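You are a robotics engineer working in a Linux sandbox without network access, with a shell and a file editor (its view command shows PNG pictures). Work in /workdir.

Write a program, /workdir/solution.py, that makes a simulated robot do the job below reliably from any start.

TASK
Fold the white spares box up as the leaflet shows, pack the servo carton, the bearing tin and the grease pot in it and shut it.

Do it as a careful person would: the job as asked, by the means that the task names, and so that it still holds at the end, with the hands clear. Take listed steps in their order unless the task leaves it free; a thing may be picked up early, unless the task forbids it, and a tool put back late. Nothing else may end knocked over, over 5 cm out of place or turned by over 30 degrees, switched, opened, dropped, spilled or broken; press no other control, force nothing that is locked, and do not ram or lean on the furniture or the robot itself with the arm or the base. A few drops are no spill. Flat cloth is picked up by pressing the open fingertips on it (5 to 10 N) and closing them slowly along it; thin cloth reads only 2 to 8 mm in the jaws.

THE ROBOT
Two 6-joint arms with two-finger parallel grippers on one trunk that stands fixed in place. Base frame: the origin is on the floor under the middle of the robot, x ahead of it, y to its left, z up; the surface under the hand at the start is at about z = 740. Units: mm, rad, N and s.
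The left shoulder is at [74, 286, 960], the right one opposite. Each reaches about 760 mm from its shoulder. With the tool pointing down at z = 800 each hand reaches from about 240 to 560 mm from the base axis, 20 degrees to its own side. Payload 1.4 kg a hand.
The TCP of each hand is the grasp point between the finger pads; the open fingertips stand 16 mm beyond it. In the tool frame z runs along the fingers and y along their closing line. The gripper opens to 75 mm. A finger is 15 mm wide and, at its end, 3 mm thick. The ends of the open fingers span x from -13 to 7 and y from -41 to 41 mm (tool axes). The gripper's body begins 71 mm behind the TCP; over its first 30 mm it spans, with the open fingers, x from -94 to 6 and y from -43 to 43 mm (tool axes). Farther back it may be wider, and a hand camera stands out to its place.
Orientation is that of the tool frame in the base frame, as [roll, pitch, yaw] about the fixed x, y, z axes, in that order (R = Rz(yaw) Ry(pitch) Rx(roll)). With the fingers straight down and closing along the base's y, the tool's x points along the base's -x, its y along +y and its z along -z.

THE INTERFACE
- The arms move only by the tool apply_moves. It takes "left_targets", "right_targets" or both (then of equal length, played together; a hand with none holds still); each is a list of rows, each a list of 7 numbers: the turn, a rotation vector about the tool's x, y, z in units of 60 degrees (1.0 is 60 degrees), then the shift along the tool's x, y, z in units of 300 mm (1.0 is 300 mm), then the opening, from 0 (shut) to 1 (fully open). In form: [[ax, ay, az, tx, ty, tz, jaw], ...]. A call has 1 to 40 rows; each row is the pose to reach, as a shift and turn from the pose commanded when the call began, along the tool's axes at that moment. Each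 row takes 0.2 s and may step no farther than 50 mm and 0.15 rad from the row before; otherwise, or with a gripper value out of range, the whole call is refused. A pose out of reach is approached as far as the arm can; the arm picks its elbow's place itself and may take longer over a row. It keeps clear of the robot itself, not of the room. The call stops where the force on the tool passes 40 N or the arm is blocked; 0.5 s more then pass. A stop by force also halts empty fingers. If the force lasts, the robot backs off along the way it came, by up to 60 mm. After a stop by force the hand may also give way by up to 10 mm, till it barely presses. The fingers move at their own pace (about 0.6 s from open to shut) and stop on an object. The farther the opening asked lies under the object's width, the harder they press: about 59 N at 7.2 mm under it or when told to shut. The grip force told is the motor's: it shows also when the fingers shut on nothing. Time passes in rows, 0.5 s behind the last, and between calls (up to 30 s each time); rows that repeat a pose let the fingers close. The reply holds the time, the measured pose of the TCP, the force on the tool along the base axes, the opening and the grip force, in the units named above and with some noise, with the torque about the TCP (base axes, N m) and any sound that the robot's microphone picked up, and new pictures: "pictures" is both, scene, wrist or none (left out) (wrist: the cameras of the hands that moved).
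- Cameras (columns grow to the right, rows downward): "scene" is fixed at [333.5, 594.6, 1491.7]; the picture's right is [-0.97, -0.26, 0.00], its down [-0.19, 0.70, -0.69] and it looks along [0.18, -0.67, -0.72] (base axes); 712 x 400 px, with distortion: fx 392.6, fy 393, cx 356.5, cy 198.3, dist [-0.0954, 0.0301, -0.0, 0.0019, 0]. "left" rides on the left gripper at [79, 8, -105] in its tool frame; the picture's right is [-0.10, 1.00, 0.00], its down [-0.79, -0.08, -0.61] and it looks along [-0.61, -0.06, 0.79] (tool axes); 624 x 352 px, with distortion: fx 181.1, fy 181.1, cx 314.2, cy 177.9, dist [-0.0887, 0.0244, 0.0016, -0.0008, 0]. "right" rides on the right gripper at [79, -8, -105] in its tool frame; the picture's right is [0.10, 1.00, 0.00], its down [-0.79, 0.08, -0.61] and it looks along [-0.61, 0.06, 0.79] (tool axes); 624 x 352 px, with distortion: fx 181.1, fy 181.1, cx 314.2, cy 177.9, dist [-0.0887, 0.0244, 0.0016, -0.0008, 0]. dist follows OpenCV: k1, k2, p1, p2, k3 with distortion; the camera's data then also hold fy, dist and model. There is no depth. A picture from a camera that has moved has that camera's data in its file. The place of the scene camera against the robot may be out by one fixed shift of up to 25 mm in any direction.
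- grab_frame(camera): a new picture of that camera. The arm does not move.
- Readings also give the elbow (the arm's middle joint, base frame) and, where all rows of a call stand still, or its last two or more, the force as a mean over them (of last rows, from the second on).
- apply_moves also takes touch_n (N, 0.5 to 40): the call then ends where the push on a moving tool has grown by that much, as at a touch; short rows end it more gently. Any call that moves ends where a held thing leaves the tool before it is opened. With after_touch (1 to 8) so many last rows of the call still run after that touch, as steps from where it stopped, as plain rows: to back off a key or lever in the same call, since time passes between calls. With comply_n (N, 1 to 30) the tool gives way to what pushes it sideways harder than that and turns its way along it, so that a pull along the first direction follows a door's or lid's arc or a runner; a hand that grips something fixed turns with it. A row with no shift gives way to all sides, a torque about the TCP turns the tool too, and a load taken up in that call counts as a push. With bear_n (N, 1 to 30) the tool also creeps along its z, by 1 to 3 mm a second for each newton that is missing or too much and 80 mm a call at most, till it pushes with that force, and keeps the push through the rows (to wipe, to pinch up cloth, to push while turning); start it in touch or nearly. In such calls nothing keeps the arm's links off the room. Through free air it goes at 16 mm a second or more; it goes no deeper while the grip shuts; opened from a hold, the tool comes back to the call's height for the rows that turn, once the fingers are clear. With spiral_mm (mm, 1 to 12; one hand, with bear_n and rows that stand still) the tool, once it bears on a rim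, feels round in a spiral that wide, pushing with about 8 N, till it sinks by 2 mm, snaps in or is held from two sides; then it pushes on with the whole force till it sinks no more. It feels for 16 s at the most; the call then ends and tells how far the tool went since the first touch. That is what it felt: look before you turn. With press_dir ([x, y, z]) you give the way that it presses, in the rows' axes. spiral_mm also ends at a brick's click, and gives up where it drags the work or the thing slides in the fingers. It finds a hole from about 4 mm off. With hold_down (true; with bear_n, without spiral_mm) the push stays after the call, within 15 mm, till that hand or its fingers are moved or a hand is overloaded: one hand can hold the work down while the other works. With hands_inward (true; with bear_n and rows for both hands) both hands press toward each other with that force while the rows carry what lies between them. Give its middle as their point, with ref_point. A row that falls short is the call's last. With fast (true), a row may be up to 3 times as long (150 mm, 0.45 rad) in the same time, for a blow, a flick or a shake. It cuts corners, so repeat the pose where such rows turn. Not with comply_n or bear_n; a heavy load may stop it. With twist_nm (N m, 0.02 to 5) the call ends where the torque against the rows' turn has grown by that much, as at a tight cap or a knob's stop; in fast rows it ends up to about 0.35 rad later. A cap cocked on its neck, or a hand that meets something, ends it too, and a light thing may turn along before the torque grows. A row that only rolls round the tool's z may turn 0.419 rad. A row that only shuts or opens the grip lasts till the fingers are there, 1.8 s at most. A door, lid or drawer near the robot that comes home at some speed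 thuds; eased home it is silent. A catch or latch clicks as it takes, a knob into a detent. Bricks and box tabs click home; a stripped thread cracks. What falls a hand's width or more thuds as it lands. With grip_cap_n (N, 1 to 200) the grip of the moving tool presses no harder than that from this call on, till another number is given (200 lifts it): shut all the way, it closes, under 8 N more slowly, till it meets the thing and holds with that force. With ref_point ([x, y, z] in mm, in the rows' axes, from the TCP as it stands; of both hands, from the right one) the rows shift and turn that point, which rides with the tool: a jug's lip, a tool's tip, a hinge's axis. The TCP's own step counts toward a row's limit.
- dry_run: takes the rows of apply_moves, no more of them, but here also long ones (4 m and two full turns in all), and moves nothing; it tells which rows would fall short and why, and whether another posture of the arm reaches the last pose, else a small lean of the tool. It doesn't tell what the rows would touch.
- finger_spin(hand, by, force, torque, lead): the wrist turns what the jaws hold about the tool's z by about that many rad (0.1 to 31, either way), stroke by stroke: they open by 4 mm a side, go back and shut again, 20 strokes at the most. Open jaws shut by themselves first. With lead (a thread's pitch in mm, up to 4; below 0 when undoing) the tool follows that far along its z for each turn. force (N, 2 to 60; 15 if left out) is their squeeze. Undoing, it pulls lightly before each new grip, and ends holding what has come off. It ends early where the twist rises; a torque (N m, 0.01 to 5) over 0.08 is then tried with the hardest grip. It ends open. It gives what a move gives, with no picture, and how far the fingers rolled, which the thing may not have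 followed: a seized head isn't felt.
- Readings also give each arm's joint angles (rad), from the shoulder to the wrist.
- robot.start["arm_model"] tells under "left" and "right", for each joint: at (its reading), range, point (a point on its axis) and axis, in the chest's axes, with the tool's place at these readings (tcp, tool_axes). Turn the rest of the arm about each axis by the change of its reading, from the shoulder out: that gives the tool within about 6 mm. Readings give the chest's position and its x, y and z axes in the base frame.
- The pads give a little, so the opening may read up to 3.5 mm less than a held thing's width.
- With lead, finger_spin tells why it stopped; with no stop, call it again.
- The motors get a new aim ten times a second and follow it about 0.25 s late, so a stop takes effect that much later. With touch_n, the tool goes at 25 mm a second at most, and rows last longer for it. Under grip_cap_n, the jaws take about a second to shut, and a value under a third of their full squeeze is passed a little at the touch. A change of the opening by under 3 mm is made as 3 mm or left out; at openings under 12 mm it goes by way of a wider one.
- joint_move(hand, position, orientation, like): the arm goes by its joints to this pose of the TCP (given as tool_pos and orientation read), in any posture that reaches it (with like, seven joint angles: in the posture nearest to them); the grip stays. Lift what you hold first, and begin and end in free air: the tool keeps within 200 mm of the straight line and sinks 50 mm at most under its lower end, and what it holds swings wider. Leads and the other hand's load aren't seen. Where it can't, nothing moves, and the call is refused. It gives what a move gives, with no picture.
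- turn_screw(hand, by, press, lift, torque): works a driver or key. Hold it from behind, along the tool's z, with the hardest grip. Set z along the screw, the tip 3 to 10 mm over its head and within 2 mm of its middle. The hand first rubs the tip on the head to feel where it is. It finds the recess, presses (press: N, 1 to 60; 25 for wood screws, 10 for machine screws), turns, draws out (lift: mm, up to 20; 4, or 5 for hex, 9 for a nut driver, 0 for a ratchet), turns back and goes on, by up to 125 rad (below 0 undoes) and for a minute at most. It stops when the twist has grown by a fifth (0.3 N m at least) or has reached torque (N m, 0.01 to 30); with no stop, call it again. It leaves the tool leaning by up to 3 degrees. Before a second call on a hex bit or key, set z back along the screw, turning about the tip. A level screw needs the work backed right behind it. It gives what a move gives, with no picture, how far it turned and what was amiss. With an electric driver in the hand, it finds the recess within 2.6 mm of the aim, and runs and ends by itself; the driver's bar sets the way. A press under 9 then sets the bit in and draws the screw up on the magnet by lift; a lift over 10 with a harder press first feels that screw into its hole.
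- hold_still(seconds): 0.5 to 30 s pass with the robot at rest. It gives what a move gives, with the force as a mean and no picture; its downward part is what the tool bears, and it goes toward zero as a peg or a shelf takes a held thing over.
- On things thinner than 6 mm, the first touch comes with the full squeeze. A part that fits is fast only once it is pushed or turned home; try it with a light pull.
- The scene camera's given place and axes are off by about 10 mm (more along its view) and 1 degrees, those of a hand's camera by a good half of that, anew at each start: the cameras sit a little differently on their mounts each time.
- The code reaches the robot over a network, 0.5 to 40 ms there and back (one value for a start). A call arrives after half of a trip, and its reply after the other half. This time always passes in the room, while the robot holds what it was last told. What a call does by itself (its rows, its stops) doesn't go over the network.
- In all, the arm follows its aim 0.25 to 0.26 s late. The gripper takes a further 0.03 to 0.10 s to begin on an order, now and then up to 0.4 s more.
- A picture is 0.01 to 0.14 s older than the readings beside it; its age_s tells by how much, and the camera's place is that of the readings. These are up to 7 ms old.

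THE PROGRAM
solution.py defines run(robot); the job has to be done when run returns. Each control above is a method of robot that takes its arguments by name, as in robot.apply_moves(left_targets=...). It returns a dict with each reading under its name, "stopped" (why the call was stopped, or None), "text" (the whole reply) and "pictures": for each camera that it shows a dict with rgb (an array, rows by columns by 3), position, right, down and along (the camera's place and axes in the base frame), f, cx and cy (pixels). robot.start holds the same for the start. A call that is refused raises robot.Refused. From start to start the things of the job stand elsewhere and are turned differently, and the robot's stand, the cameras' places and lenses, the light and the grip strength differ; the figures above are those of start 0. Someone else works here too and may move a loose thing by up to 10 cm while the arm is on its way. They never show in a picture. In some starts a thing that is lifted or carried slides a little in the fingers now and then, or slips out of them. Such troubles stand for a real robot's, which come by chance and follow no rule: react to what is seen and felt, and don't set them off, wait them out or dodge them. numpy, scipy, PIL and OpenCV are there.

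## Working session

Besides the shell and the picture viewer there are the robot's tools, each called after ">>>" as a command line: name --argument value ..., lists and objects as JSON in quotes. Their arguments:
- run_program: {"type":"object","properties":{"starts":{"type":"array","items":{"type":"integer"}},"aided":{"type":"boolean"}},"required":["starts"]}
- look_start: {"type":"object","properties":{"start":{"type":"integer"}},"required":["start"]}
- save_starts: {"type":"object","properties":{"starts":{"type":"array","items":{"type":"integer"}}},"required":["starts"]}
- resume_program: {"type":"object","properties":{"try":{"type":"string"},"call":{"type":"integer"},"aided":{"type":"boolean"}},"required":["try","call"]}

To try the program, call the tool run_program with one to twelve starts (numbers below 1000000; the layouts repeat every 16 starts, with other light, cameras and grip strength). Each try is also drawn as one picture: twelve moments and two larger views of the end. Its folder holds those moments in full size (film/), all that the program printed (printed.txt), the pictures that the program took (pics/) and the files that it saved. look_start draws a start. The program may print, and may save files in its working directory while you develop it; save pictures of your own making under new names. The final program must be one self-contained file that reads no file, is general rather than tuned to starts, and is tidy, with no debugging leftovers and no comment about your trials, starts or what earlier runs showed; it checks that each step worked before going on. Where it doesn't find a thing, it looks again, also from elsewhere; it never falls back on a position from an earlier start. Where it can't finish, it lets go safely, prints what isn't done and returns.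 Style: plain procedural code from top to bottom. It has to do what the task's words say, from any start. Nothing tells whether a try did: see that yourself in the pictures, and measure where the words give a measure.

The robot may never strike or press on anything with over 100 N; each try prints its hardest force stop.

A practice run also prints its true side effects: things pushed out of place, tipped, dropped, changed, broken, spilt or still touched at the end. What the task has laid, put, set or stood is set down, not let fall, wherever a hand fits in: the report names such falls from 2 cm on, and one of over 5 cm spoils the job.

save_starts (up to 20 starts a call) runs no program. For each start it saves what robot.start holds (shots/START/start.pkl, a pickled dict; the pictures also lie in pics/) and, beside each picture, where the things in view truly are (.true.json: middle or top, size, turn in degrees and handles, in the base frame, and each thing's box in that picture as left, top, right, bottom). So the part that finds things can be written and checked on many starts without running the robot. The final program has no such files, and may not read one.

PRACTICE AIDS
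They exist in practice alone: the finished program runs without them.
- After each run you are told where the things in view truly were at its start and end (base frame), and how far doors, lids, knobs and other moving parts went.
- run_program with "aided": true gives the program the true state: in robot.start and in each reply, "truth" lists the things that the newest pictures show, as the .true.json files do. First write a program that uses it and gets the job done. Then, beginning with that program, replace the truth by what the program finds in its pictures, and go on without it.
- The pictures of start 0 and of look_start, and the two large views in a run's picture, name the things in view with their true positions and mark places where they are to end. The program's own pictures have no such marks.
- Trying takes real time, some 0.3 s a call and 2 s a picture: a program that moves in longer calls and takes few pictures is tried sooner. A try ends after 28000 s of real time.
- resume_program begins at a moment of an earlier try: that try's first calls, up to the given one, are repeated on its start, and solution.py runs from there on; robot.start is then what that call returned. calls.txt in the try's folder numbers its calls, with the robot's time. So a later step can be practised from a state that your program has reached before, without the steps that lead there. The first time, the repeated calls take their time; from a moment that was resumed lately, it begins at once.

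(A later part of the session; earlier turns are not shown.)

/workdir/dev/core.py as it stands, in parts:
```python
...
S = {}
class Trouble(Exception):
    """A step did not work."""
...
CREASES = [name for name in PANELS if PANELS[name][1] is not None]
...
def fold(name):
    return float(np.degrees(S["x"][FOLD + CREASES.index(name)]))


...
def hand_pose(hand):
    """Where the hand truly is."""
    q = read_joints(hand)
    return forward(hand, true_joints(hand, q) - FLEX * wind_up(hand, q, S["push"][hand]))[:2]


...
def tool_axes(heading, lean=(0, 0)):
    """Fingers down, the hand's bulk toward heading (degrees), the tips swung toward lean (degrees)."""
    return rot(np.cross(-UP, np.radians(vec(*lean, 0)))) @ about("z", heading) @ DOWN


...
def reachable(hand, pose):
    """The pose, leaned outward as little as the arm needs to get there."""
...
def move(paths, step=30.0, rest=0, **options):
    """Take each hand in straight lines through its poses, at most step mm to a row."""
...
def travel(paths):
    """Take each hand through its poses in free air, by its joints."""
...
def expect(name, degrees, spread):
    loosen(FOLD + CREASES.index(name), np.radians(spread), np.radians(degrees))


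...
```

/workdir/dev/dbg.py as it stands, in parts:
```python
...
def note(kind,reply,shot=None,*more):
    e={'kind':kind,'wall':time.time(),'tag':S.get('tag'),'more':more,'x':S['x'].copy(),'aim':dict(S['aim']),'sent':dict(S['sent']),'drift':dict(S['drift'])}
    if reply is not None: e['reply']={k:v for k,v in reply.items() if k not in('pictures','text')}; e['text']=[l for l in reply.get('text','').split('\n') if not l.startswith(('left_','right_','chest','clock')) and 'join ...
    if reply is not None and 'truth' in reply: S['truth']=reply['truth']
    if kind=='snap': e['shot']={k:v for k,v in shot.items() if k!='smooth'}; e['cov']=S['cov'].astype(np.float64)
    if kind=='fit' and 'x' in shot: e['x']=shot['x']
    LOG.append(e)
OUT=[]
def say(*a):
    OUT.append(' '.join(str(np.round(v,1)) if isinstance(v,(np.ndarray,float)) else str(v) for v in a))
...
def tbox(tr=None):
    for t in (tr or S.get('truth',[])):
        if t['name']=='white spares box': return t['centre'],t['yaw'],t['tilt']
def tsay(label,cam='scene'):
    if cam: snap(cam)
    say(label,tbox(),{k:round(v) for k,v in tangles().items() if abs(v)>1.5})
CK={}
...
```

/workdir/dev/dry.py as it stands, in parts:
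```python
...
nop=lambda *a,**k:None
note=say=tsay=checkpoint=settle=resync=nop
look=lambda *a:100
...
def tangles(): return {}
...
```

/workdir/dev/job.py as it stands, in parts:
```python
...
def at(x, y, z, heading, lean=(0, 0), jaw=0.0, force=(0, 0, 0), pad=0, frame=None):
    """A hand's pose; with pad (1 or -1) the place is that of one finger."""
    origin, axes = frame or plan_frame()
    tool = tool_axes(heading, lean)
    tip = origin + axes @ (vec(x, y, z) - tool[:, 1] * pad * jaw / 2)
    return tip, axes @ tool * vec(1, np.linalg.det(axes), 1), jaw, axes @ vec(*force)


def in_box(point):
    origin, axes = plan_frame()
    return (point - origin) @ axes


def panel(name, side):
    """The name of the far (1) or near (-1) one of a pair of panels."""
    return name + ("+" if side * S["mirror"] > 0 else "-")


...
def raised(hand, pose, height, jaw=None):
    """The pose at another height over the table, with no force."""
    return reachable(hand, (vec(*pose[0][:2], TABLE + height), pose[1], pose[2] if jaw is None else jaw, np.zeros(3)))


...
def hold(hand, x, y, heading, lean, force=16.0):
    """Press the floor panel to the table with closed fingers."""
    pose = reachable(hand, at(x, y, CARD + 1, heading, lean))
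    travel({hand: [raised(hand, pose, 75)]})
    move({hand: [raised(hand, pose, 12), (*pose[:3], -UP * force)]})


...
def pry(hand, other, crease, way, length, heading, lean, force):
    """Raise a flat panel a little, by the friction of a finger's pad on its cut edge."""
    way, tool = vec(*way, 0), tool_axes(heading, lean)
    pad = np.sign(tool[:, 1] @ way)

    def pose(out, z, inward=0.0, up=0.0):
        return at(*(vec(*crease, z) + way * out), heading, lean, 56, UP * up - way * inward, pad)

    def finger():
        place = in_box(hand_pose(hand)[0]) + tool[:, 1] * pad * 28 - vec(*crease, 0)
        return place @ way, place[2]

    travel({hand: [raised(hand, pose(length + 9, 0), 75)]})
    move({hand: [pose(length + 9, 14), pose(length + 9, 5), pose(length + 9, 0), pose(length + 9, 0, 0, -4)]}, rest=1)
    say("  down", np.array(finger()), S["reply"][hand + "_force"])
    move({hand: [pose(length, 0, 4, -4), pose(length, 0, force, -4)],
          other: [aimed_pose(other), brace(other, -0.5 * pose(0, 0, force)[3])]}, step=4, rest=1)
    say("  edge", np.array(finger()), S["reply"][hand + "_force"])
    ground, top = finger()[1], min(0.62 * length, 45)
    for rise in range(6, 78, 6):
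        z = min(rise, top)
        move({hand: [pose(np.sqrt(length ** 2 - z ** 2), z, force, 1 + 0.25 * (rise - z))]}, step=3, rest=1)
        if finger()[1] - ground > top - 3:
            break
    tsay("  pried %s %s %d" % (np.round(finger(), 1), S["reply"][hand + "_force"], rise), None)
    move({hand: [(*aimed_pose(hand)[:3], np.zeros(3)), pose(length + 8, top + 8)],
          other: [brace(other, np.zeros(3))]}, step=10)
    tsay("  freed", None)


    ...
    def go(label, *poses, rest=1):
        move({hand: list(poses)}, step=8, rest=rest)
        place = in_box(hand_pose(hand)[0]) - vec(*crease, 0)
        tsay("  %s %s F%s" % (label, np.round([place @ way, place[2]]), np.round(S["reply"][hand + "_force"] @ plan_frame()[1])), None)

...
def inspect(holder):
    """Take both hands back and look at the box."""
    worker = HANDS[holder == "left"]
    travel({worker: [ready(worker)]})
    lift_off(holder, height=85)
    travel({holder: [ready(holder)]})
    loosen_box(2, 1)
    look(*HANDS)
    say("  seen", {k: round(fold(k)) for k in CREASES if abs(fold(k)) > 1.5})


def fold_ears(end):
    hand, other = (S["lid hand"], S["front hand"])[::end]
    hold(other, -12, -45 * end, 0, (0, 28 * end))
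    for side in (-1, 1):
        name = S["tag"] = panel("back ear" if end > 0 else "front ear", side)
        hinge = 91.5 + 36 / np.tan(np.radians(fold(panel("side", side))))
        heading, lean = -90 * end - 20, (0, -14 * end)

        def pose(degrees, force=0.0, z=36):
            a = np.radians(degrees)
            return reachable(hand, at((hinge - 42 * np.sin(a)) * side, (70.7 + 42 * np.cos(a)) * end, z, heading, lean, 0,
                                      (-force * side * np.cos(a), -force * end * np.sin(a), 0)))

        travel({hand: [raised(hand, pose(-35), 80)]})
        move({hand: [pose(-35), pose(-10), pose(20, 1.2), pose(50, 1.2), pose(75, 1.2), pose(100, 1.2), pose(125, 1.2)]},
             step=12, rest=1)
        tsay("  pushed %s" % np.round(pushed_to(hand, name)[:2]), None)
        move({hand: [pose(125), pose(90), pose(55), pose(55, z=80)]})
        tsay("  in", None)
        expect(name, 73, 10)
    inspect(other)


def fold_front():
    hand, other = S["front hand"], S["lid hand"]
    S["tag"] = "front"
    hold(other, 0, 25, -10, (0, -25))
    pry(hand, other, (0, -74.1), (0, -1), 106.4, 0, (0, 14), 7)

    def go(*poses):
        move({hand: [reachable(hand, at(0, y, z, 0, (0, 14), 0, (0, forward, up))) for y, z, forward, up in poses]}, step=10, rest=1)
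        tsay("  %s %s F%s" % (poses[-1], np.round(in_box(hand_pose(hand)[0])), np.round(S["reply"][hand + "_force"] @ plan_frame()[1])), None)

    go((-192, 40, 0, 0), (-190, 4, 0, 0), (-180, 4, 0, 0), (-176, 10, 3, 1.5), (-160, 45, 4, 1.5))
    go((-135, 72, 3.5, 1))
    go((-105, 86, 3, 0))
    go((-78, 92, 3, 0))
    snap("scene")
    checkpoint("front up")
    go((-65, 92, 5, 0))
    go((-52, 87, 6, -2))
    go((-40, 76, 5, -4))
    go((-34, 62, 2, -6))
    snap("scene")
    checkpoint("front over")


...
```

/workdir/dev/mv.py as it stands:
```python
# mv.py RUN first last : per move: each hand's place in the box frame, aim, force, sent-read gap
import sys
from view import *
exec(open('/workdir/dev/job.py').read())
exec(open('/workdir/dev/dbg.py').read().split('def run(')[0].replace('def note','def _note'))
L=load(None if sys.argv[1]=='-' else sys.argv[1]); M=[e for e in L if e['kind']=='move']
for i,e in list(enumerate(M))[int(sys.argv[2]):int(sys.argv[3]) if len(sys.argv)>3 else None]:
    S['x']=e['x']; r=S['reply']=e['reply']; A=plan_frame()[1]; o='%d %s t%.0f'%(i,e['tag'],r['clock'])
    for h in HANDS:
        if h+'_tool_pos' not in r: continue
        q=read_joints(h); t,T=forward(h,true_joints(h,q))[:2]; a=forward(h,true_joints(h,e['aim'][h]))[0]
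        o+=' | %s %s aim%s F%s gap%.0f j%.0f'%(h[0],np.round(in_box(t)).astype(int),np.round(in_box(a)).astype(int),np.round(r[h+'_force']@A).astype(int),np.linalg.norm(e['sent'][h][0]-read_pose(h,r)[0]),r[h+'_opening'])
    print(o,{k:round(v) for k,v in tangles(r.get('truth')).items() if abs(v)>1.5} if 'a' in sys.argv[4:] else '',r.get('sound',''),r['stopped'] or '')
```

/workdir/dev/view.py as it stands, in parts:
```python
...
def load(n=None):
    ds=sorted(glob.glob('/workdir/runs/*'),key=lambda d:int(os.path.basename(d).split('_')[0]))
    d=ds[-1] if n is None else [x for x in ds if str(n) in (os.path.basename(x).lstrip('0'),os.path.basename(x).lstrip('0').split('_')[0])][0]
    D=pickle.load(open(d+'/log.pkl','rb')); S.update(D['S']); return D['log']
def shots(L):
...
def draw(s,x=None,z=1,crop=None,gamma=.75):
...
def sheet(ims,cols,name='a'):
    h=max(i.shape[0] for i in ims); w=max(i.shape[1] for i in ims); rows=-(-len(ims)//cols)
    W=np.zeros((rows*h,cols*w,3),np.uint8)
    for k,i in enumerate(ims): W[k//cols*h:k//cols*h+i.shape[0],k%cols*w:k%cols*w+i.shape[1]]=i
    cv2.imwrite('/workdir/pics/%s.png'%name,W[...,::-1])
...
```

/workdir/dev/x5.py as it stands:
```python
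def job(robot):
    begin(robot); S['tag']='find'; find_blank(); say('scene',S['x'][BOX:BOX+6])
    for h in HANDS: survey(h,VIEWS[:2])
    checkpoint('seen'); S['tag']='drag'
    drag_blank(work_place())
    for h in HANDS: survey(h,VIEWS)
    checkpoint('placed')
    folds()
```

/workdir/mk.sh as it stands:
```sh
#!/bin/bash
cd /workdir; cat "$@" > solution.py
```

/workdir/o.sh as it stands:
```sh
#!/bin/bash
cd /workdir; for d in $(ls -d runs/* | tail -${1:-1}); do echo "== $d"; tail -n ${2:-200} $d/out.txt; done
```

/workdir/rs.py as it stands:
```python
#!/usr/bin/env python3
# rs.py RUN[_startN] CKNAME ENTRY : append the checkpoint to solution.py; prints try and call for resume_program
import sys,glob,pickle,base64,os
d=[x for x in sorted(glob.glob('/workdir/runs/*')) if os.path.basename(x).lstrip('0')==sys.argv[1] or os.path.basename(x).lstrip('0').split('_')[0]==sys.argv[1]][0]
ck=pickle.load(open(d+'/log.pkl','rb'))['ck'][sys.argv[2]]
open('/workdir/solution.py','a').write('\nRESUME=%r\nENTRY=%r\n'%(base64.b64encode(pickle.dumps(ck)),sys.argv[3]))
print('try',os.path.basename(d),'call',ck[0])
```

```bash
cd /workdir
python3 - <<'E'
s=open('dev/job.py').read()
a=s.index('def fold_ears'); b=s.index('def fold_front')
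s=s[:a]+'''def swing(hand, pose, reached, angle, end, lever, effort):
    """Push a panel round its crease in steps, each as hard as the last one showed to be needed."""
    most = 2.5 * effort
    for _ in range(14):
        aim = min(angle + 24, end)
        move({hand: [pose(aim, effort)]}, step=10, rest=1)
        angle = reached()
        tsay("    aim %.0f got %.0f effort %.1f" % (aim, angle, effort), None)
        if angle > end - 5:
            return
        effort = np.clip(effort + 0.08 * lever * np.radians(aim - angle), 0, most)
    raise Trouble("a panel does not go round")


def fold_ears(end):
    hand, other = (S["lid hand"], S["front hand"])[::end]
    hold(other, -12, -45 * end, 0, (0, 28 * end))
    for side in (-1, 1):
        name = S["tag"] = panel("back ear" if end > 0 else "front ear", side)
        hinge = 91.5 + 36 / np.tan(np.radians(fold(panel("side", side))))
        heading, lean = -90 * end - 20, (0, -14 * end)

        def pose(degrees, force=0.0, z=36):
            c, s = np.cos(np.radians(degrees)), np.sin(np.radians(degrees))
            return reachable(hand, at((hinge - 44 * s - 4 * force * c) * side, (70.7 + 44 * c) * end, z, heading, lean, 0,
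                                      (-force * side * c, -force * end * s, 0)))

        def reached():
            x, y, _ = in_box(hand_pose(hand)[0])
            return np.degrees(np.arctan2(hinge - x * side, y * end - 70.7)) % 360 - 360 * (x * side > hinge and y * end > 70.7)

        travel({hand: [raised(hand, pose(-35), 80)]})
        move({hand: [pose(-35), pose(-5)]}, step=15)
        swing(hand, pose, reached, 0, 138, 44, 2.0)
        move({hand: [pose(130), pose(95), pose(50), pose(50, z=80)]})
        tsay("  in", None)
        expect(name, 73, 10)
    inspect(other)


'''+s[b:]
open('dev/job.py','w').write(s)
E
./mk.sh dev/core.py dev/job.py dev/x5.py dev/dbg.py && ./rs.py 21 sides folds2
```

```text
try 021_start0 call 79
```

>>> resume_program --try "021_start0" --call 79 --aided true

```text
start 0: the program ran to its end; ended at 257 s after 77 calls; force stops 0; side effects: spares box is still touched; picture: runs/022_start0/film.png
truly, at the start (base frame, mm): white spares box middle [419.0, -33.0, 741.0], turned 28.0 degrees; servo carton middle [520.0, -328.0, 750.0], turned 93.0 degrees; white spares box inside top [418.0, -31.0, 743.0], turned 28.0 degrees; bearing tin middle [435.0, -281.0, 749.0], turned -64.0 degrees; grease pot middle [580.0, -243.0, 750.0], turned -107.0 degrees; white spares box left back ear middle [269.0, -1.0, 741.0], turned to 0.0 degrees (shut 90.0, open 0.0); white spares box left lid wing middle [231.0, 90.0, 741.0], turned to 0.0 degrees (shut 90.0, open 0.0); white spares box back wall middle [372.0, 55.0, 741.0], turned to -0.0 degrees (shut 90.0, open 0.0); white spares box lid middle [326.0, 138.0, 741.0], turned to -0.0 degrees (shut 90.0, open 0.0); white spares box left front ear middle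 [364.0, -177.0, 741.0], turned to -0.0 degrees (shut 90.0, open 0.0); white spares box left side middle [316.0, -89.0, 741.0], turned to 0.0 degrees (shut 90.0, open 0.0); white spares box lid flap middle [284.0, 217.0, 741.0], turned to 0.0 degrees (shut 90.0, open 0.0); white spares box right lid wing middle [418.0, 191.0, 741.0], turned to 0.0 degrees (shut 90.0, open 0.0); white spares box right back ear middle [475.0, 110.0, 741.0], turned to 0.0 degrees (shut 90.0, open 0.0); white spares box wall top middle [480.0, -146.0, 741.0], turned to -0.0 degrees (shut 90.0, open 0.0); white spares box inner wall middle [494.0, -171.0, 741.0], turned to -0.0 degrees (shut 90.0, open 0.0)
truly, at the end (base frame, mm): white spares box middle [379.0, 15.0, 741.0], turned 22.0 degrees; servo carton middle [520.0, -328.0, 750.0], turned 93.0 degrees; white spares box inside top [379.0, 17.0, 743.0], turned 22.0 degrees; bearing tin middle [435.0, -281.0, 749.0], turned -64.0 degrees; grease pot middle [580.0, -243.0, 750.0], turned -107.0 degrees; white spares box back wall middle [341.0, 108.0, 742.0], turned to 0.2 degrees (shut 90.0, open 0.0); white spares box left back ear middle [284.0, 59.0, 774.0], turned to 78.2 degrees (shut 90.0, open 0.0); white spares box left front ear middle [343.0, -85.0, 774.0], turned to 74.0 degrees (shut 90.0, open 0.0); white spares box front wall middle [417.0, -77.0, 742.0], turned to 0.4 degrees (shut 90.0, open 0.0); white spares box right front ear middle [474.0, -29.0, 774.0], turned to 77.9 degrees (shut 90.0, open 0.0); white spares box left side middle [288.0, -22.0, 766.0], turned to 73.2 degrees (shut 90.0, open 0.0); white spares box right side middle [470.0, 53.0, 766.0], turned to 75.1 degrees (shut 90.0, open 0.0); white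 spares box wall top middle [428.0, -104.0, 742.0], turned to -0.1 degrees (shut 90.0, open 0.0); white spares box right back ear middle [432.0, 144.0, 766.0], turned to 0.9 degrees (shut 90.0, open 0.0); white spares box inner wall middle [439.0, -130.0, 742.0], turned to 0.1 degrees (shut 90.0, open 0.0); white spares box lid middle [306.0, 195.0, 742.0], turned to -0.2 degrees (shut 90.0, open 0.0)
truly, parts that move: white spares box left back ear turns from 90 (shut) to 0 (open) degrees: 0 at the start, -10.3 to 148.4 on the way, 78.2 at the end; white spares box left lid wing turns from 90 (shut) to 0 (open) degrees: 0 at the start, 0 to 0.1 on the way, 0.1 at the end; white spares box back wall turns from 90 (shut) to 0 (open) degrees: -0 at the start, -5.3 to 1.7 on the way, 0.2 at the end; white spares box lid turns from 90 (shut) to 0 (open) degrees: -0 at the start, -0.3 to 3.9 on the way, -0.2 at the end; white spares box left front ear turns from 90 (shut) to 0 (open) degrees: -0 at the start, -10.3 to 143.1 on the way, 74 at the end; white spares box left side turns from 90 (shut) to 0 (open) degrees: 0 at the start, 0 to 139.6 on the way, 73.2 at the end; white spares box lid flap turns from 90 (shut) to 0 (open) degrees: 0 at the start, 0 to 0.1 on the way, 0.1 at the end; white spares box right lid wing turns from 90 (shut) to 0 (open) degrees: 0 at the start, 0 to 0.1 on the way, 0.1 at the end
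```

```bash
cd /workdir && ./o.sh | sed "s/'//g; s/, 74[01].0\]//; s/\.0,/,/g"
```

```text
== runs/022_start0
    aim 24 got 34 effort 2.0 ([380, 15, 22, 0) {back ear-: 31, side-: 93, side+: 78}
    aim 58 got 61 effort 1.4 ([380, 15, 22, 0) {back ear-: 72, side-: 91, side+: 78}
    aim 85 got 85 effort 1.2 ([380, 15, 22, 0) {back ear-: 102, side-: 92, side+: 78}
    aim 109 got 107 effort 1.2 ([380, 15, 22, 0) {back ear-: 131, side-: 93, side+: 78}
    aim 131 got 137 effort 1.3 ([380, 15, 22, 0) {back ear-: 148, side-: 78, side+: 78}
  in ([380, 16, 22, 0) {back ear-: 78, side-: 75, side+: 78}
    aim 24 got 27 effort 2.0 ([380, 16, 742.0], 22, 1) {back ear+: 14, back: -3, side-: 75, side+: 106, lid: 2}
    aim 51 got 34 effort 1.8 ([380, 16, 743.0], 22, 1) {back ear+: 14, back: -5, side-: 75, side+: 113, lid: 4}
    aim 58 got 48 effort 2.8 ([380, 15, 743.0], 22, 1) {back ear+: 13, front: 2, back: -5, side-: 75, side+: 117, lid: 4}
    aim 72 got 93 effort 3.5 ([380, 15, 22, 0) {side+: 125, side-: 75, back ear-: 78}
    aim 117 got 149 effort 2.2 ([380, 15, 22, 0) {side+: 107, side-: 75, back ear-: 78}
  in ([379, 16, 22, 0) {side-: 75, side+: 78}
  seen {side-: 77, back ear-: 74, side+: 78, back ear+: 73}
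    aim 24 got 39 effort 2.0 ([379, 16, 22, 0) {front ear-: 46, back ear-: 78, side-: 92, side+: 78}
    aim 63 got 64 effort 1.1 ([379, 16, 22, 0) {front ear-: 75, back ear-: 78, side-: 92, side+: 78}
    aim 88 got 82 effort 1.0 ([379, 16, 22, 0) {front ear-: 98, back ear-: 78, side-: 92, side+: 78}
    aim 106 got 104 effort 1.4 ([379, 16, 22, 0) {front ear-: 125, back ear-: 78, side-: 92, side+: 78}
    aim 128 got 136 effort 1.5 ([379, 16, 22, 0) {front ear-: 143, side-: 74, back ear-: 78, side+: 78}
  in ([379, 16, 22, 0) {back ear-: 78, front ear-: 74, side-: 73, side+: 78}
    aim 24 got 32 effort 2.0 ([379, 16, 742.0], 22, 0) {front ear+: 23, back ear-: 78, side-: 73, side+: 96, front ear-: 74}
    aim 56 got 36 effort 1.5 ([379, 16, 742.0], 22, 0) {front ear+: 24, back ear-: 78, side-: 73, side+: 97, front ear-: 74}
    aim 60 got 40 effort 2.8 ([379, 16, 742.0], 22, 1) {front ear+: 28, back ear-: 78, front: -3, top: 2, side-: 73, side+: 99, front ear-: 74}
    aim 64 got 43 effort 4.0 ([379, 16, 743.0], 22, 1) {front ear+: 31, back ear-: 78, front: -4, top: 2, side-: 73, side+: 100, front ear-: 74}
    aim 67 got 46 effort 5.0 ([379, 16, 743.0], 22, 2) {front ear+: 34, back: 2, back ear-: 78, front: -6, top: 3, inner: 2, side-: 73, side+: 101, front ear-: 74}
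    aim 70 got 46 effort 5.0 ([379, 16, 743.0], 22, 2) {front ear+: 34, back: 2, back ear-: 78, front: -6, top: 3, inner: 2, side-: 73, side+: 101, front ear-: 74}
    aim 70 got 46 effort 5.0 ([379, 16, 743.0], 22, 2) {front ear+: 34, back: 2, back ear-: 78, front: -6, top: 3, side-: 73, side+: 101, front ear-: 74}
    aim 70 got 47 effort 5.0 ([379, 16, 743.0], 22, 2) {front ear+: 35, back: 2, back ear-: 78, front: -6, top: 3, side-: 73, side+: 100, front ear-: 74}
    aim 71 got 47 effort 5.0 ([379, 16, 743.0], 22, 2) {front ear+: 36, back: 2, back ear-: 78, front: -6, top: 3, side-: 73, side+: 100, front ear-: 74}
    aim 71 got 48 effort 5.0 ([379, 16, 743.0], 22, 1) {front ear+: 38, back: 2, back ear-: 78, front: -5, top: 3, side-: 73, side+: 99, front ear-: 74}
    aim 72 got 48 effort 5.0 ([379, 16, 743.0], 22, 1) {front ear+: 40, back: 2, back ear-: 78, front: -5, top: 2, side-: 73, side+: 98, front ear-: 74}
    aim 72 got 82 effort 5.0 ([378, 16, 22, 0) {front ear+: 94, back ear-: 78, side+: 92, side-: 73, front ear-: 74}
    aim 106 got 139 effort 4.4 ([378, 16, 22, 0) {front ear+: 150, back ear-: 78, side+: 80, side-: 73, front ear-: 74}
  in ([378, 16, 22, 0) {back ear-: 78, front ear+: 78, side-: 73, side+: 75, front ear-: 74}
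  seen {side-: 77, front ear-: 82, back ear-: 76, side+: 77, front ear+: 84, back ear+: 72}
CK ears 133
  down [116.1   0.4] [-1, 0.2, 4.9]
  edge [105.    1.3] [2.7, -7.9, 5.4]
  pried [94.  44.4] [2, -5.8, -1.2] 42 ([379, 15, 22, 0) {inner: 11, top: 12, front: 14, back ear-: 78, front ear-: 74, side-: 73, front ear+: 78, side+: 75}
  freed ([379, 15, 22, 0) {back ear-: 78, side-: 73, side+: 75, front ear-: 74, front ear+: 78}
  (-160, 45, 4, 1.5) [  -4. -138.   50.] F[ 0. -0. -2.] ([379, 15, 22, 0) {back ear-: 78, front ear-: 74, side-: 73, front ear+: 78, side+: 75}
  (-135, 72, 3.5, 1) [  -3. -114.   76.] F[-1.  0. -1.] ([379, 15, 22, 0) {back ear-: 78, front ear-: 74, front ear+: 78, side-: 73, side+: 75}
  (-105, 86, 3, 0) [ -2. -86.  87.] F[ 1. -2.  0.] ([379, 15, 22, 0) {back ear-: 78, front ear-: 74, front ear+: 78, side-: 73, side+: 75}
  (-78, 92, 3, 0) [ -5. -60.  92.] F[-0.  0. -1.] ([379, 15, 22, 0) {back ear-: 78, front ear-: 74, side-: 73, front ear+: 78, side+: 75}
CK front up 151
  (-65, 92, 5, 0) [ -1. -39.  98.] F[-0. -1.  0.] ([379, 15, 22, 0) {back ear-: 78, side-: 73, side+: 75, front ear-: 74, front ear+: 78}
  (-52, 87, 6, -2) [  3. -22.  91.] F[ 0. -0.  1.] ([379, 15, 22, 0) {back ear-: 78, side-: 73, side+: 75, front ear+: 78, front ear-: 74}
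  (-40, 76, 5, -4) [ -3. -16.  68.] F[-5. -2.  0.] ([379, 15, 22, 0) {back ear-: 78, front ear-: 74, side-: 73, front ear+: 78, side+: 75}
  (-34, 62, 2, -6) [ -3. -27.  48.] F[-0. -0.  1.] ([379, 15, 22, 0) {back ear-: 78, front ear-: 74, front ear+: 78, side-: 73, side+: 75}
CK front over 156
```

```bash
cd /workdir
cat > o.sh <<'E'
#!/bin/bash
cd /workdir; for d in $(ls -d runs/* | tail -${1:-1}); do echo "== $d"; tail -n ${2:-200} $d/out.txt; done
E
python3 - <<'E'
s=open('dev/dbg.py').read()
s=s.replace("""    say(label,tbox(),{k:round(v) for k,v in tangles().items() if abs(v)>1.5})""","""    b=tbox(); now={k:round(v) for k,v in tangles().items()}
    if b: now['box']='%d,%d,%d,%d,%d'%(b[0][0],b[0][1],b[0][2]-741,b[1],b[2])
    ch={k:v for k,v in now.items() if (v!=SEEN.get(k) if k=='box' else abs(v-SEEN.get(k,0))>1)}; SEEN.update(ch)
    say(label,'|',' '.join('%s=%s'%(k.replace(' ear','E').replace('front','F').replace('back','B') if 'ear' in k else k,v) for k,v in sorted(ch.items())))
SEEN={}""")
s=s.replace("if reply is not None and 'truth' in reply: S['truth']=reply['truth']","if reply is not None and 'truth' in reply: S['truth']=reply['truth']\n    if reply is not None:\n        for k,v in reply.items():\n            if 'sound' in k or 'heard' in k: say('SOUND',k,v)")
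open('dev/dbg.py','w').write(s)
s=open('dev/job.py').read()
a=s.index('def fold_ears'); b=s.index('def fold_front')
s=s[:a]+'''def fold_ear(hand, name, side, end):
    """Start an ear with a twist between the fingers, which spares its wall, and push it round."""
    hinge = 91.5 + 36 / np.tan(np.radians(fold(panel("side", side))))
    first, lean = (-85 if side < 0 and end < 0 else -90 * end), (0, -8 * end)
    pad = side * np.sign(tool_axes(first)[0, 1])

    def pose(degrees, force=0.0, jaw=36, lever=46, z=36, pad=pad):
        c, s = np.cos(np.radians(degrees)), np.sin(np.radians(degrees))
        heading = first + side * end * min(1.25 * degrees, 65)
        return reachable(hand, at((hinge - lever * s) * side, (70.7 + lever * c) * end, z, heading, lean, jaw,
                                  (-force * side * c, -force * end * s, 0), pad))

    def reached():
        tip, tool = hand_pose(hand)
        x, y, _ = in_box(tip + tool[:, 1] * pad * S["mirror"] * 18)
        return np.degrees(np.arctan2(hinge - x * side, y * end - 70.7)) % 360

    travel({hand: [raised(hand, pose(0, lever=38, pad=0), 80)]})
    move({hand: [pose(0, 0, 36, 38, pad=0)]})
    move({hand: [pose(0, 0, 9, 38, pad=0)] * 3 + [pose(a, 0, 9, 38, pad=0) for a in (17, 35, 52)]}, step=12, rest=1)
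    tsay("  twisted", None)
    move({hand: [pose(56, 1.2, 9, 40), pose(62, 1.2, 22, 43), pose(68, 1.2)]}, step=6)
    swing(hand, pose, reached, 68, 138, 46, 1.3)
    move({hand: [pose(130), pose(95), pose(65), pose(65, z=80)]})
    tsay("  in", None)
    expect(name, 76, 8)


def fold_ears(end):
    hand, other = (S["lid hand"], S["front hand"])[::end]
    hold(other, -12, -45 * end, 0, (0, 28 * end))
    for side in (-1, 1):
        S["tag"] = name = panel("back ear" if end > 0 else "front ear", side)
        fold_ear(hand, name, side, end)
    inspect(other)


'''+s[b:]
s=s.replace("top = finger()[1], min(0.62 * length, 45)","top = finger()[1], 0.62 * length").replace("for rise in range(6, 78, 6):","for rise in range(6, 96, 6):")
s=s.replace("go((-192, 40, 0, 0), (-190, 4, 0, 0), (-180, 4, 0, 0), (-176, 10, 3, 1.5), (-160, 45, 4, 1.5))","go((-192, 40, 0, 0), (-190, 4, 0, 0), (-180, 4, 0, 0), (-176, 10, 4, 1.5), (-160, 45, 4, 1.5))")
open('dev/job.py','w').write(s)
E
python3 dev/dry.py 'setf(side=77); swing=lambda h,p,r,a,e,l,f:move({h:[p(x,f) for x in (90,115,138)]})
for h in HANDS: travel({h:[ready(h)]})
folds2()'
```

```text
None          7s far=-497(rfback)
back ear-    12s beam=28(C:lbody) far=-368(lfback) l:back ear-=-4(tip@fold_ear:204<fold_ears:218)
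back ear+    19s arms=33(fback/body) far=-497(rfback) l:back ear+=-4(tip@fold_ear:204<fold_ears:218)
front ear-   12s far=-486(rj5) r:front ear-=-4(tip@fold_ear:204<fold_ears:218)
front ear+   18s arms=33(body/fback) joint=7(r4@fold_ear:208<fold_ears:218) far=-527(rj5) r:front ear+=-4(tip@fold_ear:204<fold_ears:218) l:back ear+=-1(fback@lift_off:64<inspect:164)
front        37s arms=37(j5/body) far=-534(rj5)
```

```bash
cd /workdir && ./mk.sh dev/core.py dev/job.py dev/x5.py dev/dbg.py && ./rs.py 21 sides folds2
```

```text
try 021_start0 call 79
```

>>> resume_program --try "021_start0" --call 79 --aided true

```text
start 0: the program ran to its end; ended at 263 s after 71 calls; force stops 0; side effects: spares box is still touched; picture: runs/023_start0/film.png
truly, at the start (base frame, mm): white spares box middle [419.0, -33.0, 741.0], turned 28.0 degrees; servo carton middle [520.0, -328.0, 750.0], turned 93.0 degrees; white spares box inside top [418.0, -31.0, 743.0], turned 28.0 degrees; bearing tin middle [435.0, -281.0, 749.0], turned -64.0 degrees; grease pot middle [580.0, -243.0, 750.0], turned -107.0 degrees; white spares box left back ear middle [269.0, -1.0, 741.0], turned to 0.0 degrees (shut 90.0, open 0.0); white spares box left lid wing middle [231.0, 90.0, 741.0], turned to 0.0 degrees (shut 90.0, open 0.0); white spares box back wall middle [372.0, 55.0, 741.0], turned to -0.0 degrees (shut 90.0, open 0.0); white spares box lid middle [326.0, 138.0, 741.0], turned to -0.0 degrees (shut 90.0, open 0.0); white spares box left front ear middle [364.0, -177.0, 741.0], turned to -0.0 degrees (shut 90.0, open 0.0); white spares box left side middle [316.0, -89.0, 741.0], turned to 0.0 degrees (shut 90.0, open 0.0); white spares box lid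 flap middle [284.0, 217.0, 741.0], turned to 0.0 degrees (shut 90.0, open 0.0); white spares box right lid wing middle [418.0, 191.0, 741.0], turned to 0.0 degrees (shut 90.0, open 0.0); white spares box right back ear middle [475.0, 110.0, 741.0], turned to 0.0 degrees (shut 90.0, open 0.0); white spares box wall top middle [480.0, -146.0, 741.0], turned to -0.0 degrees (shut 90.0, open 0.0); white spares box inner wall middle [494.0, -171.0, 741.0], turned to -0.0 degrees (shut 90.0, open 0.0)
truly, at the end (base frame, mm): white spares box middle [380.0, 15.0, 741.0], turned 22.0 degrees; servo carton middle [520.0, -328.0, 750.0], turned 93.0 degrees; white spares box inside top [380.0, 17.0, 743.0], turned 22.0 degrees; bearing tin middle [435.0, -281.0, 749.0], turned -64.0 degrees; grease pot middle [580.0, -243.0, 750.0], turned -107.0 degrees; white spares box back wall middle [343.0, 108.0, 742.0], turned to 0.2 degrees (shut 90.0, open 0.0); white spares box left back ear middle [282.0, 57.0, 776.0], turned to 81.1 degrees (shut 90.0, open 0.0); white spares box left front ear middle [339.0, -85.0, 776.0], turned to 76.7 degrees (shut 90.0, open 0.0); white spares box front wall middle [417.0, -78.0, 742.0], turned to 0.7 degrees (shut 90.0, open 0.0); white spares box right back ear middle [426.0, 114.0, 777.0], turned to 81.9 degrees (shut 90.0, open 0.0); white spares box left side middle [286.0, -23.0, 765.0], turned to 66.9 degrees (shut 90.0, open 0.0); white spares box wall top middle [428.0, -104.0, 742.0], turned to -0.7 degrees (shut 90.0, open 0.0); white spares box right side middle [477.0, 54.0, 764.0], turned to 61.5 degrees (shut 90.0, open 0.0); white spares box right front ear middle [505.0, -41.0, 769.0], turned to 20.2 degrees (shut 90.0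, open 0.0); white spares box inner wall middle [439.0, -131.0, 742.0], turned to -0.7 degrees (shut 90.0, open 0.0); white spares box lid middle [308.0, 195.0, 742.0], turned to -0.2 degrees (shut 90.0, open 0.0)
truly, parts that move: white spares box left back ear turns from 90 (shut) to 0 (open) degrees: 0 at the start, -1 to 157 on the way, 81.1 at the end; white spares box left lid wing turns from 90 (shut) to 0 (open) degrees: 0 at the start, 0 to 0.1 on the way, 0.1 at the end; white spares box back wall turns from 90 (shut) to 0 (open) degrees: -0 at the start, -0 to 0.2 on the way, 0.2 at the end; white spares box lid turns from 90 (shut) to 0 (open) degrees: -0 at the start, -0.2 to -0 on the way, -0.2 at the end; white spares box left front ear turns from 90 (shut) to 0 (open) degrees: -0 at the start, -1 to 149.8 on the way, 76.7 at the end; white spares box left side turns from 90 (shut) to 0 (open) degrees: 0 at the start, 0 to 83.7 on the way, 66.9 at the end; white spares box lid flap turns from 90 (shut) to 0 (open) degrees: 0 at the start, 0 to 0 on the way, 0 at the end; white spares box right lid wing turns from 90 (shut) to 0 (open) degrees: 0 at the start, 0 to 0.1 on the way, 0.1 at the end
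```

```bash
cd /workdir && ./o.sh
```

```text
== runs/023_start0
  twisted | BE-=50 box=380,15,0,22,0 side+=78 side-=81
    aim 92 got 92 effort 1.3 | BE-=105 side-=84
    aim 116 got 118 effort 1.3 | BE-=139 box=380,16,0,22,0 side-=82
    aim 138 got 141 effort 1.2 | BE-=157 side-=76
  in | BE-=81 side-=74
  twisted | BE+=48 side+=82
    aim 92 got 91 effort 1.3 | BE+=107
    aim 115 got 116 effort 1.3 | BE+=144
    aim 138 got 146 effort 1.3 | BE+=162 side+=71
  in | BE+=84 side+=69
  seen {'side-': 77, 'back ear-': 79, 'side+': 77, 'back ear+': 69}
  twisted | BE+=81 FE-=52 side-=78
    aim 92 got 96 effort 1.3 | FE-=102 side-=80
    aim 120 got 124 effort 1.0 | FE-=137 side-=78
    aim 138 got 142 effort 0.8 | FE-=150 side-=67
  in | FE-=77
  twisted | FE+=23
    aim 92 got 101 effort 1.3 | FE+=19
    aim 125 got 134 effort 0.7 | 
  in | 
  seen {'side-': 77, 'front ear-': 57, 'back ear-': 78, 'side+': 77, 'front ear+': 72, 'back ear+': 67}
CK ears 124
  down [118.    0.4] [-1.0, -0.9, 5.9]
  edge [105.    1.1] [5.1, -6.1, 6.0]
  pried [51.  66.4] [1.3, 0.0, -0.1] 60 | box=380,15,0,22,0 side+=62
  freed | 
  (-160, 45, 4, 1.5) [  -2. -139.   49.] F[ 1. -1. -0.] | 
  (-135, 72, 3.5, 1) [  -4. -114.   75.] F[ 2.  1. -1.] | 
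  (-105, 86, 3, 0) [ -2. -86.  87.] F[ 1. -1. -1.] | 
  (-78, 92, 3, 0) [ -3. -59.  92.] F[-1. -0. -1.] | 
CK front up 145
  (-65, 92, 5, 0) [ -1. -38.  96.] F[-3. -1.  0.] | 
  (-52, 87, 6, -2) [  2. -22.  89.] F[ 1. -0.  1.] | 
  (-40, 76, 5, -4) [ -5. -16.  67.] F[-3. -2.  1.] | 
  (-34, 62, 2, -6) [ -4. -26.  45.] F[-3. -0.  1.] | 
CK front over 150
```

```bash
cd /workdir && python3 dev/mv.py - 27 42 a | sed 's/| l [^|]*| r/r/' | cut -c1-230; python3 dev/view.py - 0:5 o
```

```text
27 front ear- t200 r [-51 -49  39] aim[-48 -52  38] F[-3 -1  0] gap6 j36 {'front ear-': 102, 'back ear-': 81, 'side-': 80, 'back ear+': 81, 'side+': 69}  
28 front ear- t202 r [-60 -31  37] aim[-54 -31  38] F[ 1 -2  0] gap7 j36 {'front ear-': 137, 'side-': 78, 'back ear-': 81, 'back ear+': 81, 'side+': 69}  
29 front ear- t203 r [-68 -19  36] aim[-63 -20  38] F[2 0 0] gap5 j36 {'front ear-': 150, 'side-': 67, 'back ear-': 81, 'back ear+': 81, 'side+': 69}  
30 front ear- t204 r [-52 -76  81] aim[-52 -73  82] F[1 1 0] gap8 j36 {'back ear-': 81, 'front ear-': 77, 'back ear+': 81, 'side-': 67, 'side+': 69}  
31 front ear+ t208 r [ 103 -108   84] aim[ 100 -109   80] F[ 2 -1  2] gap8 j36 {'back ear-': 81, 'back ear+': 81, 'side-': 67, 'side+': 69, 'front ear-': 77}  
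32 front ear+ t209 r [ 109 -107   49] aim[ 100 -109   36] F[0 0 3] gap24 j36 {'front ear+': -12, 'back ear-': 81, 'back ear+': 81, 'side-': 67, 'side+': 69, 'front ear-': 77}  
33 front ear+ t214 r [  95 -102   52] aim[ 70 -94  36] F[ 1 -1  4] gap30 j9 {'front ear+': 23, 'back ear-': 81, 'back ear+': 81, 'side-': 67, 'side+': 69, 'front ear-': 77}  
34 front ear+ t216 r [ 44 -68  33] aim[ 49 -72  38] F[-2 -1 -1] gap11 j36 {'front ear+': 19, 'back ear-': 81, 'back ear+': 81, 'side+': 69, 'side-': 67, 'front ear-': 77}  
35 front ear+ t217 r [ 46 -45  35] aim[ 46 -53  38] F[ 0 -1 -1] gap8 j36 {'back ear-': 81, 'front ear+': 19, 'side+': 69, 'back ear+': 81, 'side-': 67, 'front ear-': 77}  
36 front ear+ t218 r [ 60 -23  37] aim[ 54 -28  38] F[-3 -2  0] gap7 j36 {'side+': 69, 'back ear-': 81, 'front ear+': 19, 'back ear+': 81, 'side-': 67, 'front ear-': 77}  
37 front ear+ t220 r [ 50 -76  79] aim[ 50 -74  82] F[5 0 0] gap7 j36 {'back ear-': 81, 'front ear+': 19, 'back ear+': 81, 'side-': 67, 'side+': 69, 'front ear-': 77}  
38 front ear+ t222 r [  12 -152  105] aim[  10 -150  110] F[ 6 -1 -1] gap8 j75 {'back ear-': 81, 'back ear+': 81, 'side-': 67, 'side+': 69, 'front ear+': 19, 'front ear-': 77}  
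39 front ear+ t224 r [  11 -152  105] aim[  10 -150  110] F[ 2  0 -1] gap8 j75 {'back ear-': 81, 'back ear+': 82, 'side-': 67, 'front ear+': 19, 'front ear-': 77, 'side+': 69}  
40 front ear+ t225 r [  11 -152  105] aim[  10 -150  110] F[ 3 -1 -1] gap8 j75 {'back ear+': 82, 'front ear+': 19, 'front ear-': 77, 'back ear-': 81}  
41 front t227 r [  10 -152  105] aim[   9 -149  110] F[3 0 0] gap8 j75 {'back ear+': 82, 'back ear-': 81, 'side+': 69, 'side-': 67, 'front ear+': 19, 'front ear-': 77}  
```

View /workdir/pics/a.png

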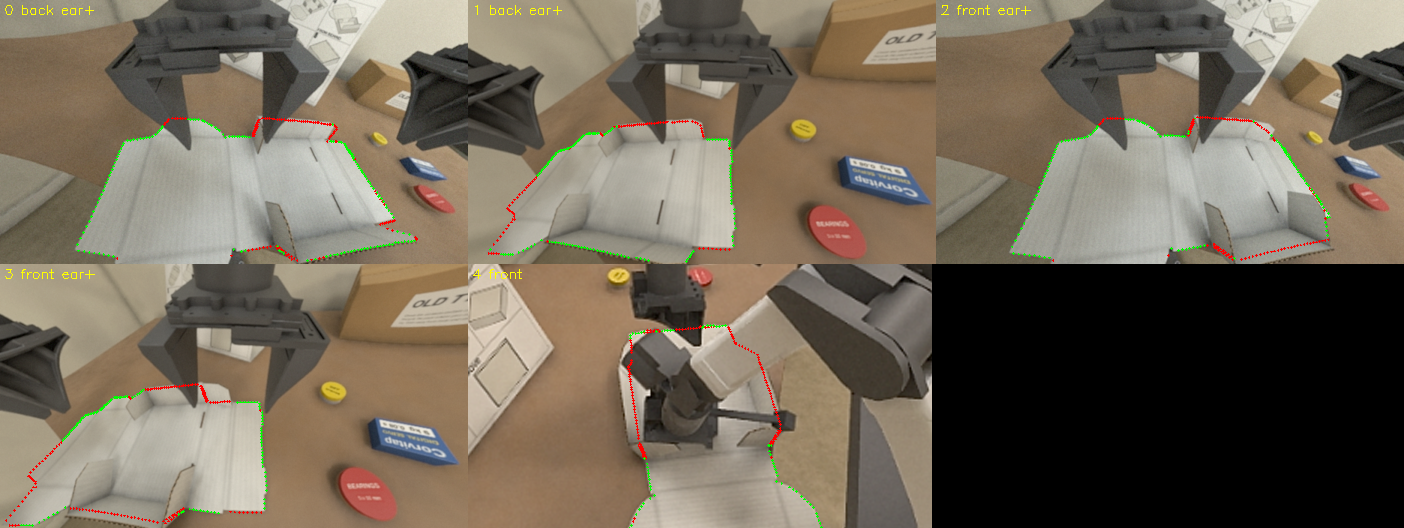

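```bash
cd /workdir && python3 - <<'E'
import sys; sys.path.insert(0,'dev')
from view import *
SS=shots(load('23'))
sheet([draw(SS[3],None,3,(290,0,624,230),1.0),draw(SS[2],None,3,(20,0,354,230),1.0)],2)
E
```

```text
(no output)
```

View /workdir/pics/a.png

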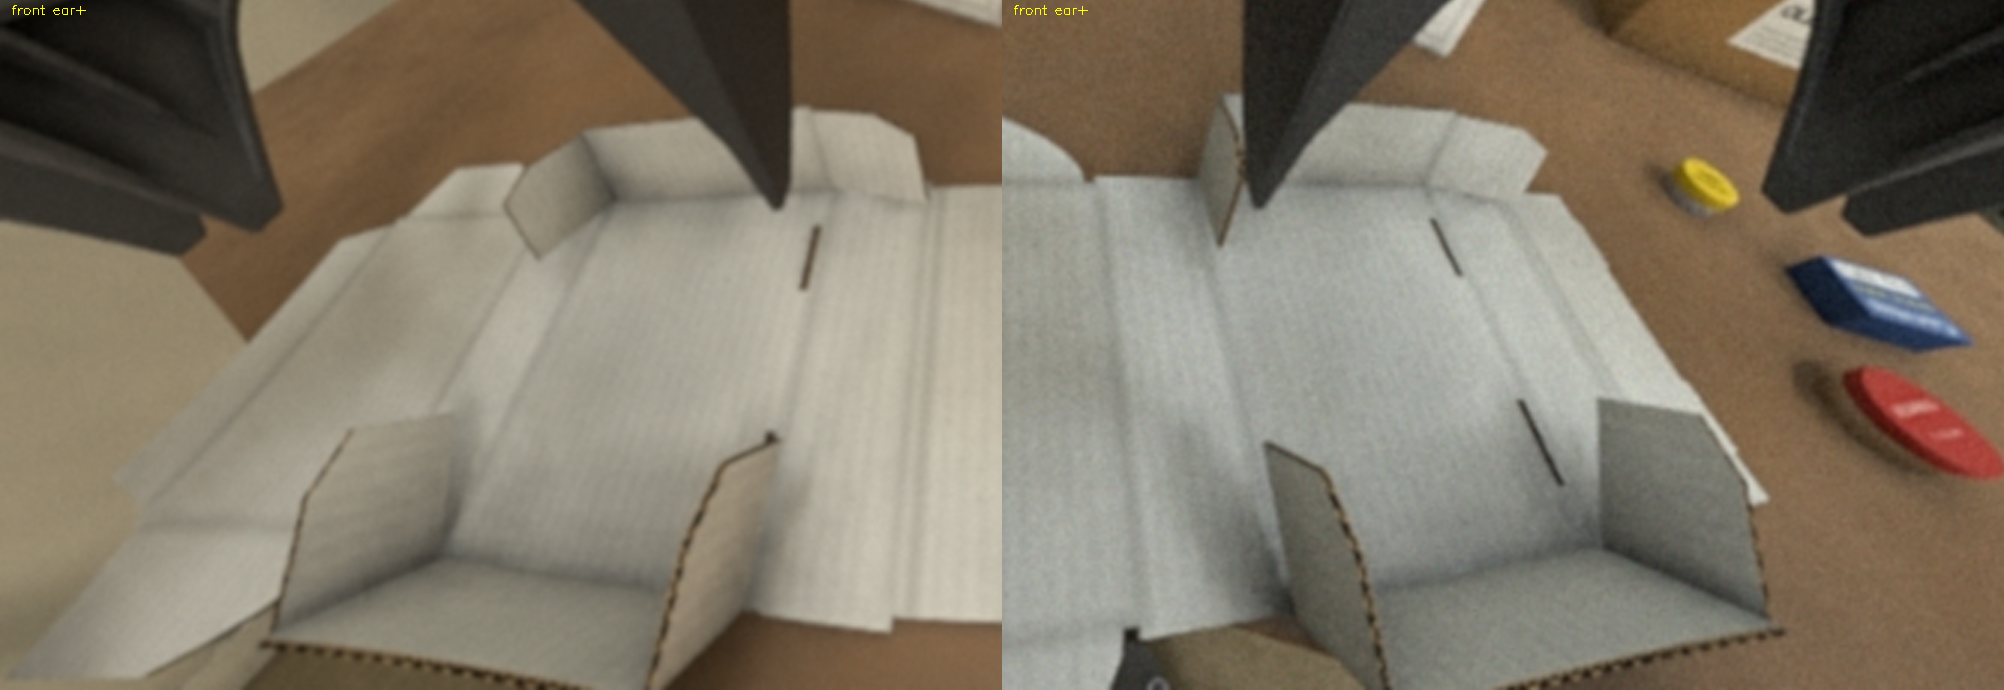

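```bash
cd /workdir
python3 - <<'E'
s=open('dev/dbg.py').read()
s=s.replace("SEEN={}","""SEEN={}
def cheat():
    for k,v in tangles().items(): expect(k,v,0.5)""")
open('dev/dbg.py','w').write(s)
s=open('dev/dry.py').read()
s=s.replace("note=say=","cheat=note=say=")
open('dev/dry.py','w').write(s)
s=open('dev/job.py').read()
s=s.replace('''    say("  seen", {k: round(fold(k)) for k in CREASES if abs(fold(k)) > 1.5})''','''    cheat()''')
s=s.replace('''    hinge = 91.5 + 36 / np.tan''','''    cheat()
    hinge = 91.5 + 42 / np.tan''')
s=s.replace("jaw=36, lever=46, z=36, pad=pad","jaw=36, lever=47, z=33, pad=pad")
s=s.replace('''    travel({hand: [raised(hand, pose(0, lever=38, pad=0), 80)]})
    move({hand: [pose(0, 0, 36, 38, pad=0)]})
''','''    travel({hand: [raised(hand, pose(0, 0, 54, 38, pad=0), 80)]})
    look(hand)
    move({hand: [pose(0, 0, 54, 38, z=80, pad=0), pose(0, 0, 54, 38, pad=0)]})
''')
s=s.replace("swing(hand, pose, reached, 68, 138, 46, 1.3)\n    move({hand: [pose(130), ","swing(hand, pose, reached, 68, 126, 46, 1.2)\n    move({hand: [pose(120), ")
open('dev/job.py','w').write(s)
E
./mk.sh dev/core.py dev/job.py dev/x5.py dev/dbg.py && ./rs.py 21 sides folds2
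```

```text
try 021_start0 call 79
```

>>> resume_program --try "021_start0" --call 79 --aided true

```text
start 0: the program ran to its end; ended at 266 s after 76 calls; force stops 0; side effects: spares box is still touched; spares box inner is still touched; picture: runs/024_start0/film.png
truly, at the start (base frame, mm): white spares box middle [419.0, -33.0, 741.0], turned 28.0 degrees; servo carton middle [520.0, -328.0, 750.0], turned 93.0 degrees; white spares box inside top [418.0, -31.0, 743.0], turned 28.0 degrees; bearing tin middle [435.0, -281.0, 749.0], turned -64.0 degrees; grease pot middle [580.0, -243.0, 750.0], turned -107.0 degrees; white spares box left back ear middle [269.0, -1.0, 741.0], turned to 0.0 degrees (shut 90.0, open 0.0); white spares box left lid wing middle [231.0, 90.0, 741.0], turned to 0.0 degrees (shut 90.0, open 0.0); white spares box back wall middle [372.0, 55.0, 741.0], turned to -0.0 degrees (shut 90.0, open 0.0); white spares box lid middle [326.0, 138.0, 741.0], turned to -0.0 degrees (shut 90.0, open 0.0); white spares box left front ear middle [364.0, -177.0, 741.0], turned to -0.0 degrees (shut 90.0, open 0.0); white spares box left side middle [316.0, -89.0, 741.0], turned to 0.0 degrees (shut 90.0, open 0.0); white spares box lid flap middle [284.0, 217.0, 741.0], turned to 0.0 degrees (shut 90.0, open 0.0); white spares box right lid wing middle [418.0, 191.0, 741.0], turned to 0.0 degrees (shut 90.0, open 0.0); white spares box right back ear middle [475.0, 110.0, 741.0], turned to 0.0 degrees (shut 90.0, open 0.0); white spares box wall top middle [480.0, -146.0, 741.0], turned to -0.0 degrees (shut 90.0, open 0.0); white spares box inner wall middle [494.0, -171.0, 741.0], turned to -0.0 degrees (shut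 90.0, open 0.0)
truly, at the end (base frame, mm): white spares box middle [382.0, 15.0, 741.0], turned 22.0 degrees; servo carton middle [520.0, -328.0, 750.0], turned 93.0 degrees; white spares box inside top [381.0, 16.0, 743.0], turned 22.0 degrees; bearing tin middle [435.0, -281.0, 749.0], turned -64.0 degrees; grease pot middle [580.0, -243.0, 750.0], turned -107.0 degrees; white spares box inner wall middle [395.0, -19.0, 802.0], turned to 17.1 degrees (shut 90.0, open 0.0); white spares box wall top middle [405.0, -44.0, 794.0], turned to 48.5 degrees (shut 90.0, open 0.0); white spares box back wall middle [345.0, 108.0, 741.0], turned to 0.2 degrees (shut 90.0, open 0.0); white spares box front wall middle [408.0, -50.0, 767.0], turned to 98.6 degrees (shut 90.0, open 0.0); white spares box left back ear middle [287.0, 58.0, 774.0], turned to 80.5 degrees (shut 90.0, open 0.0); white spares box right back ear middle [421.0, 112.0, 774.0], turned to 79.2 degrees (shut 90.0, open 0.0); white spares box left front ear middle [329.0, -62.0, 773.0], turned to 128.4 degrees (shut 90.0, open 0.0); white spares box right front ear middle [473.0, -5.0, 773.0], turned to 128.4 degrees (shut 90.0, open 0.0); white spares box left side middle [290.0, -22.0, 766.0], turned to 72.5 degrees (shut 90.0, open 0.0); white spares box right side middle [474.0, 51.0, 766.0], turned to 72.5 degrees (shut 90.0, open 0.0); white spares box lid middle [310.0, 196.0, 742.0], turned to -0.2 degrees (shut 90.0, open 0.0)
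truly, parts that move: white spares box left back ear turns from 90 (shut) to 0 (open) degrees: 0 at the start, -1 to 156.5 on the way, 80.5 at the end; white spares box left lid wing turns from 90 (shut) to 0 (open) degrees: 0 at the start, 0 to 0.1 on the way, 0.1 at the end; white spares box back wall turns from 90 (shut) to 0 (open) degrees: -0 at the start, -0 to 0.2 on the way, 0.2 at the end; white spares box lid turns from 90 (shut) to 0 (open) degrees: -0 at the start, -0.2 to -0 on the way, -0.2 at the end; white spares box left front ear turns from 90 (shut) to 0 (open) degrees: -0 at the start, -1 to 141.9 on the way, 128.4 at the end; white spares box left side turns from 90 (shut) to 0 (open) degrees: 0 at the start, 0 to 83.6 on the way, 72.5 at the end; white spares box lid flap turns from 90 (shut) to 0 (open) degrees: 0 at the start, 0 to 0 on the way, 0 at the end; white spares box right lid wing turns from 90 (shut) to 0 (open) degrees: 0 at the start, 0 to 0.1 on the way, 0.1 at the end
```

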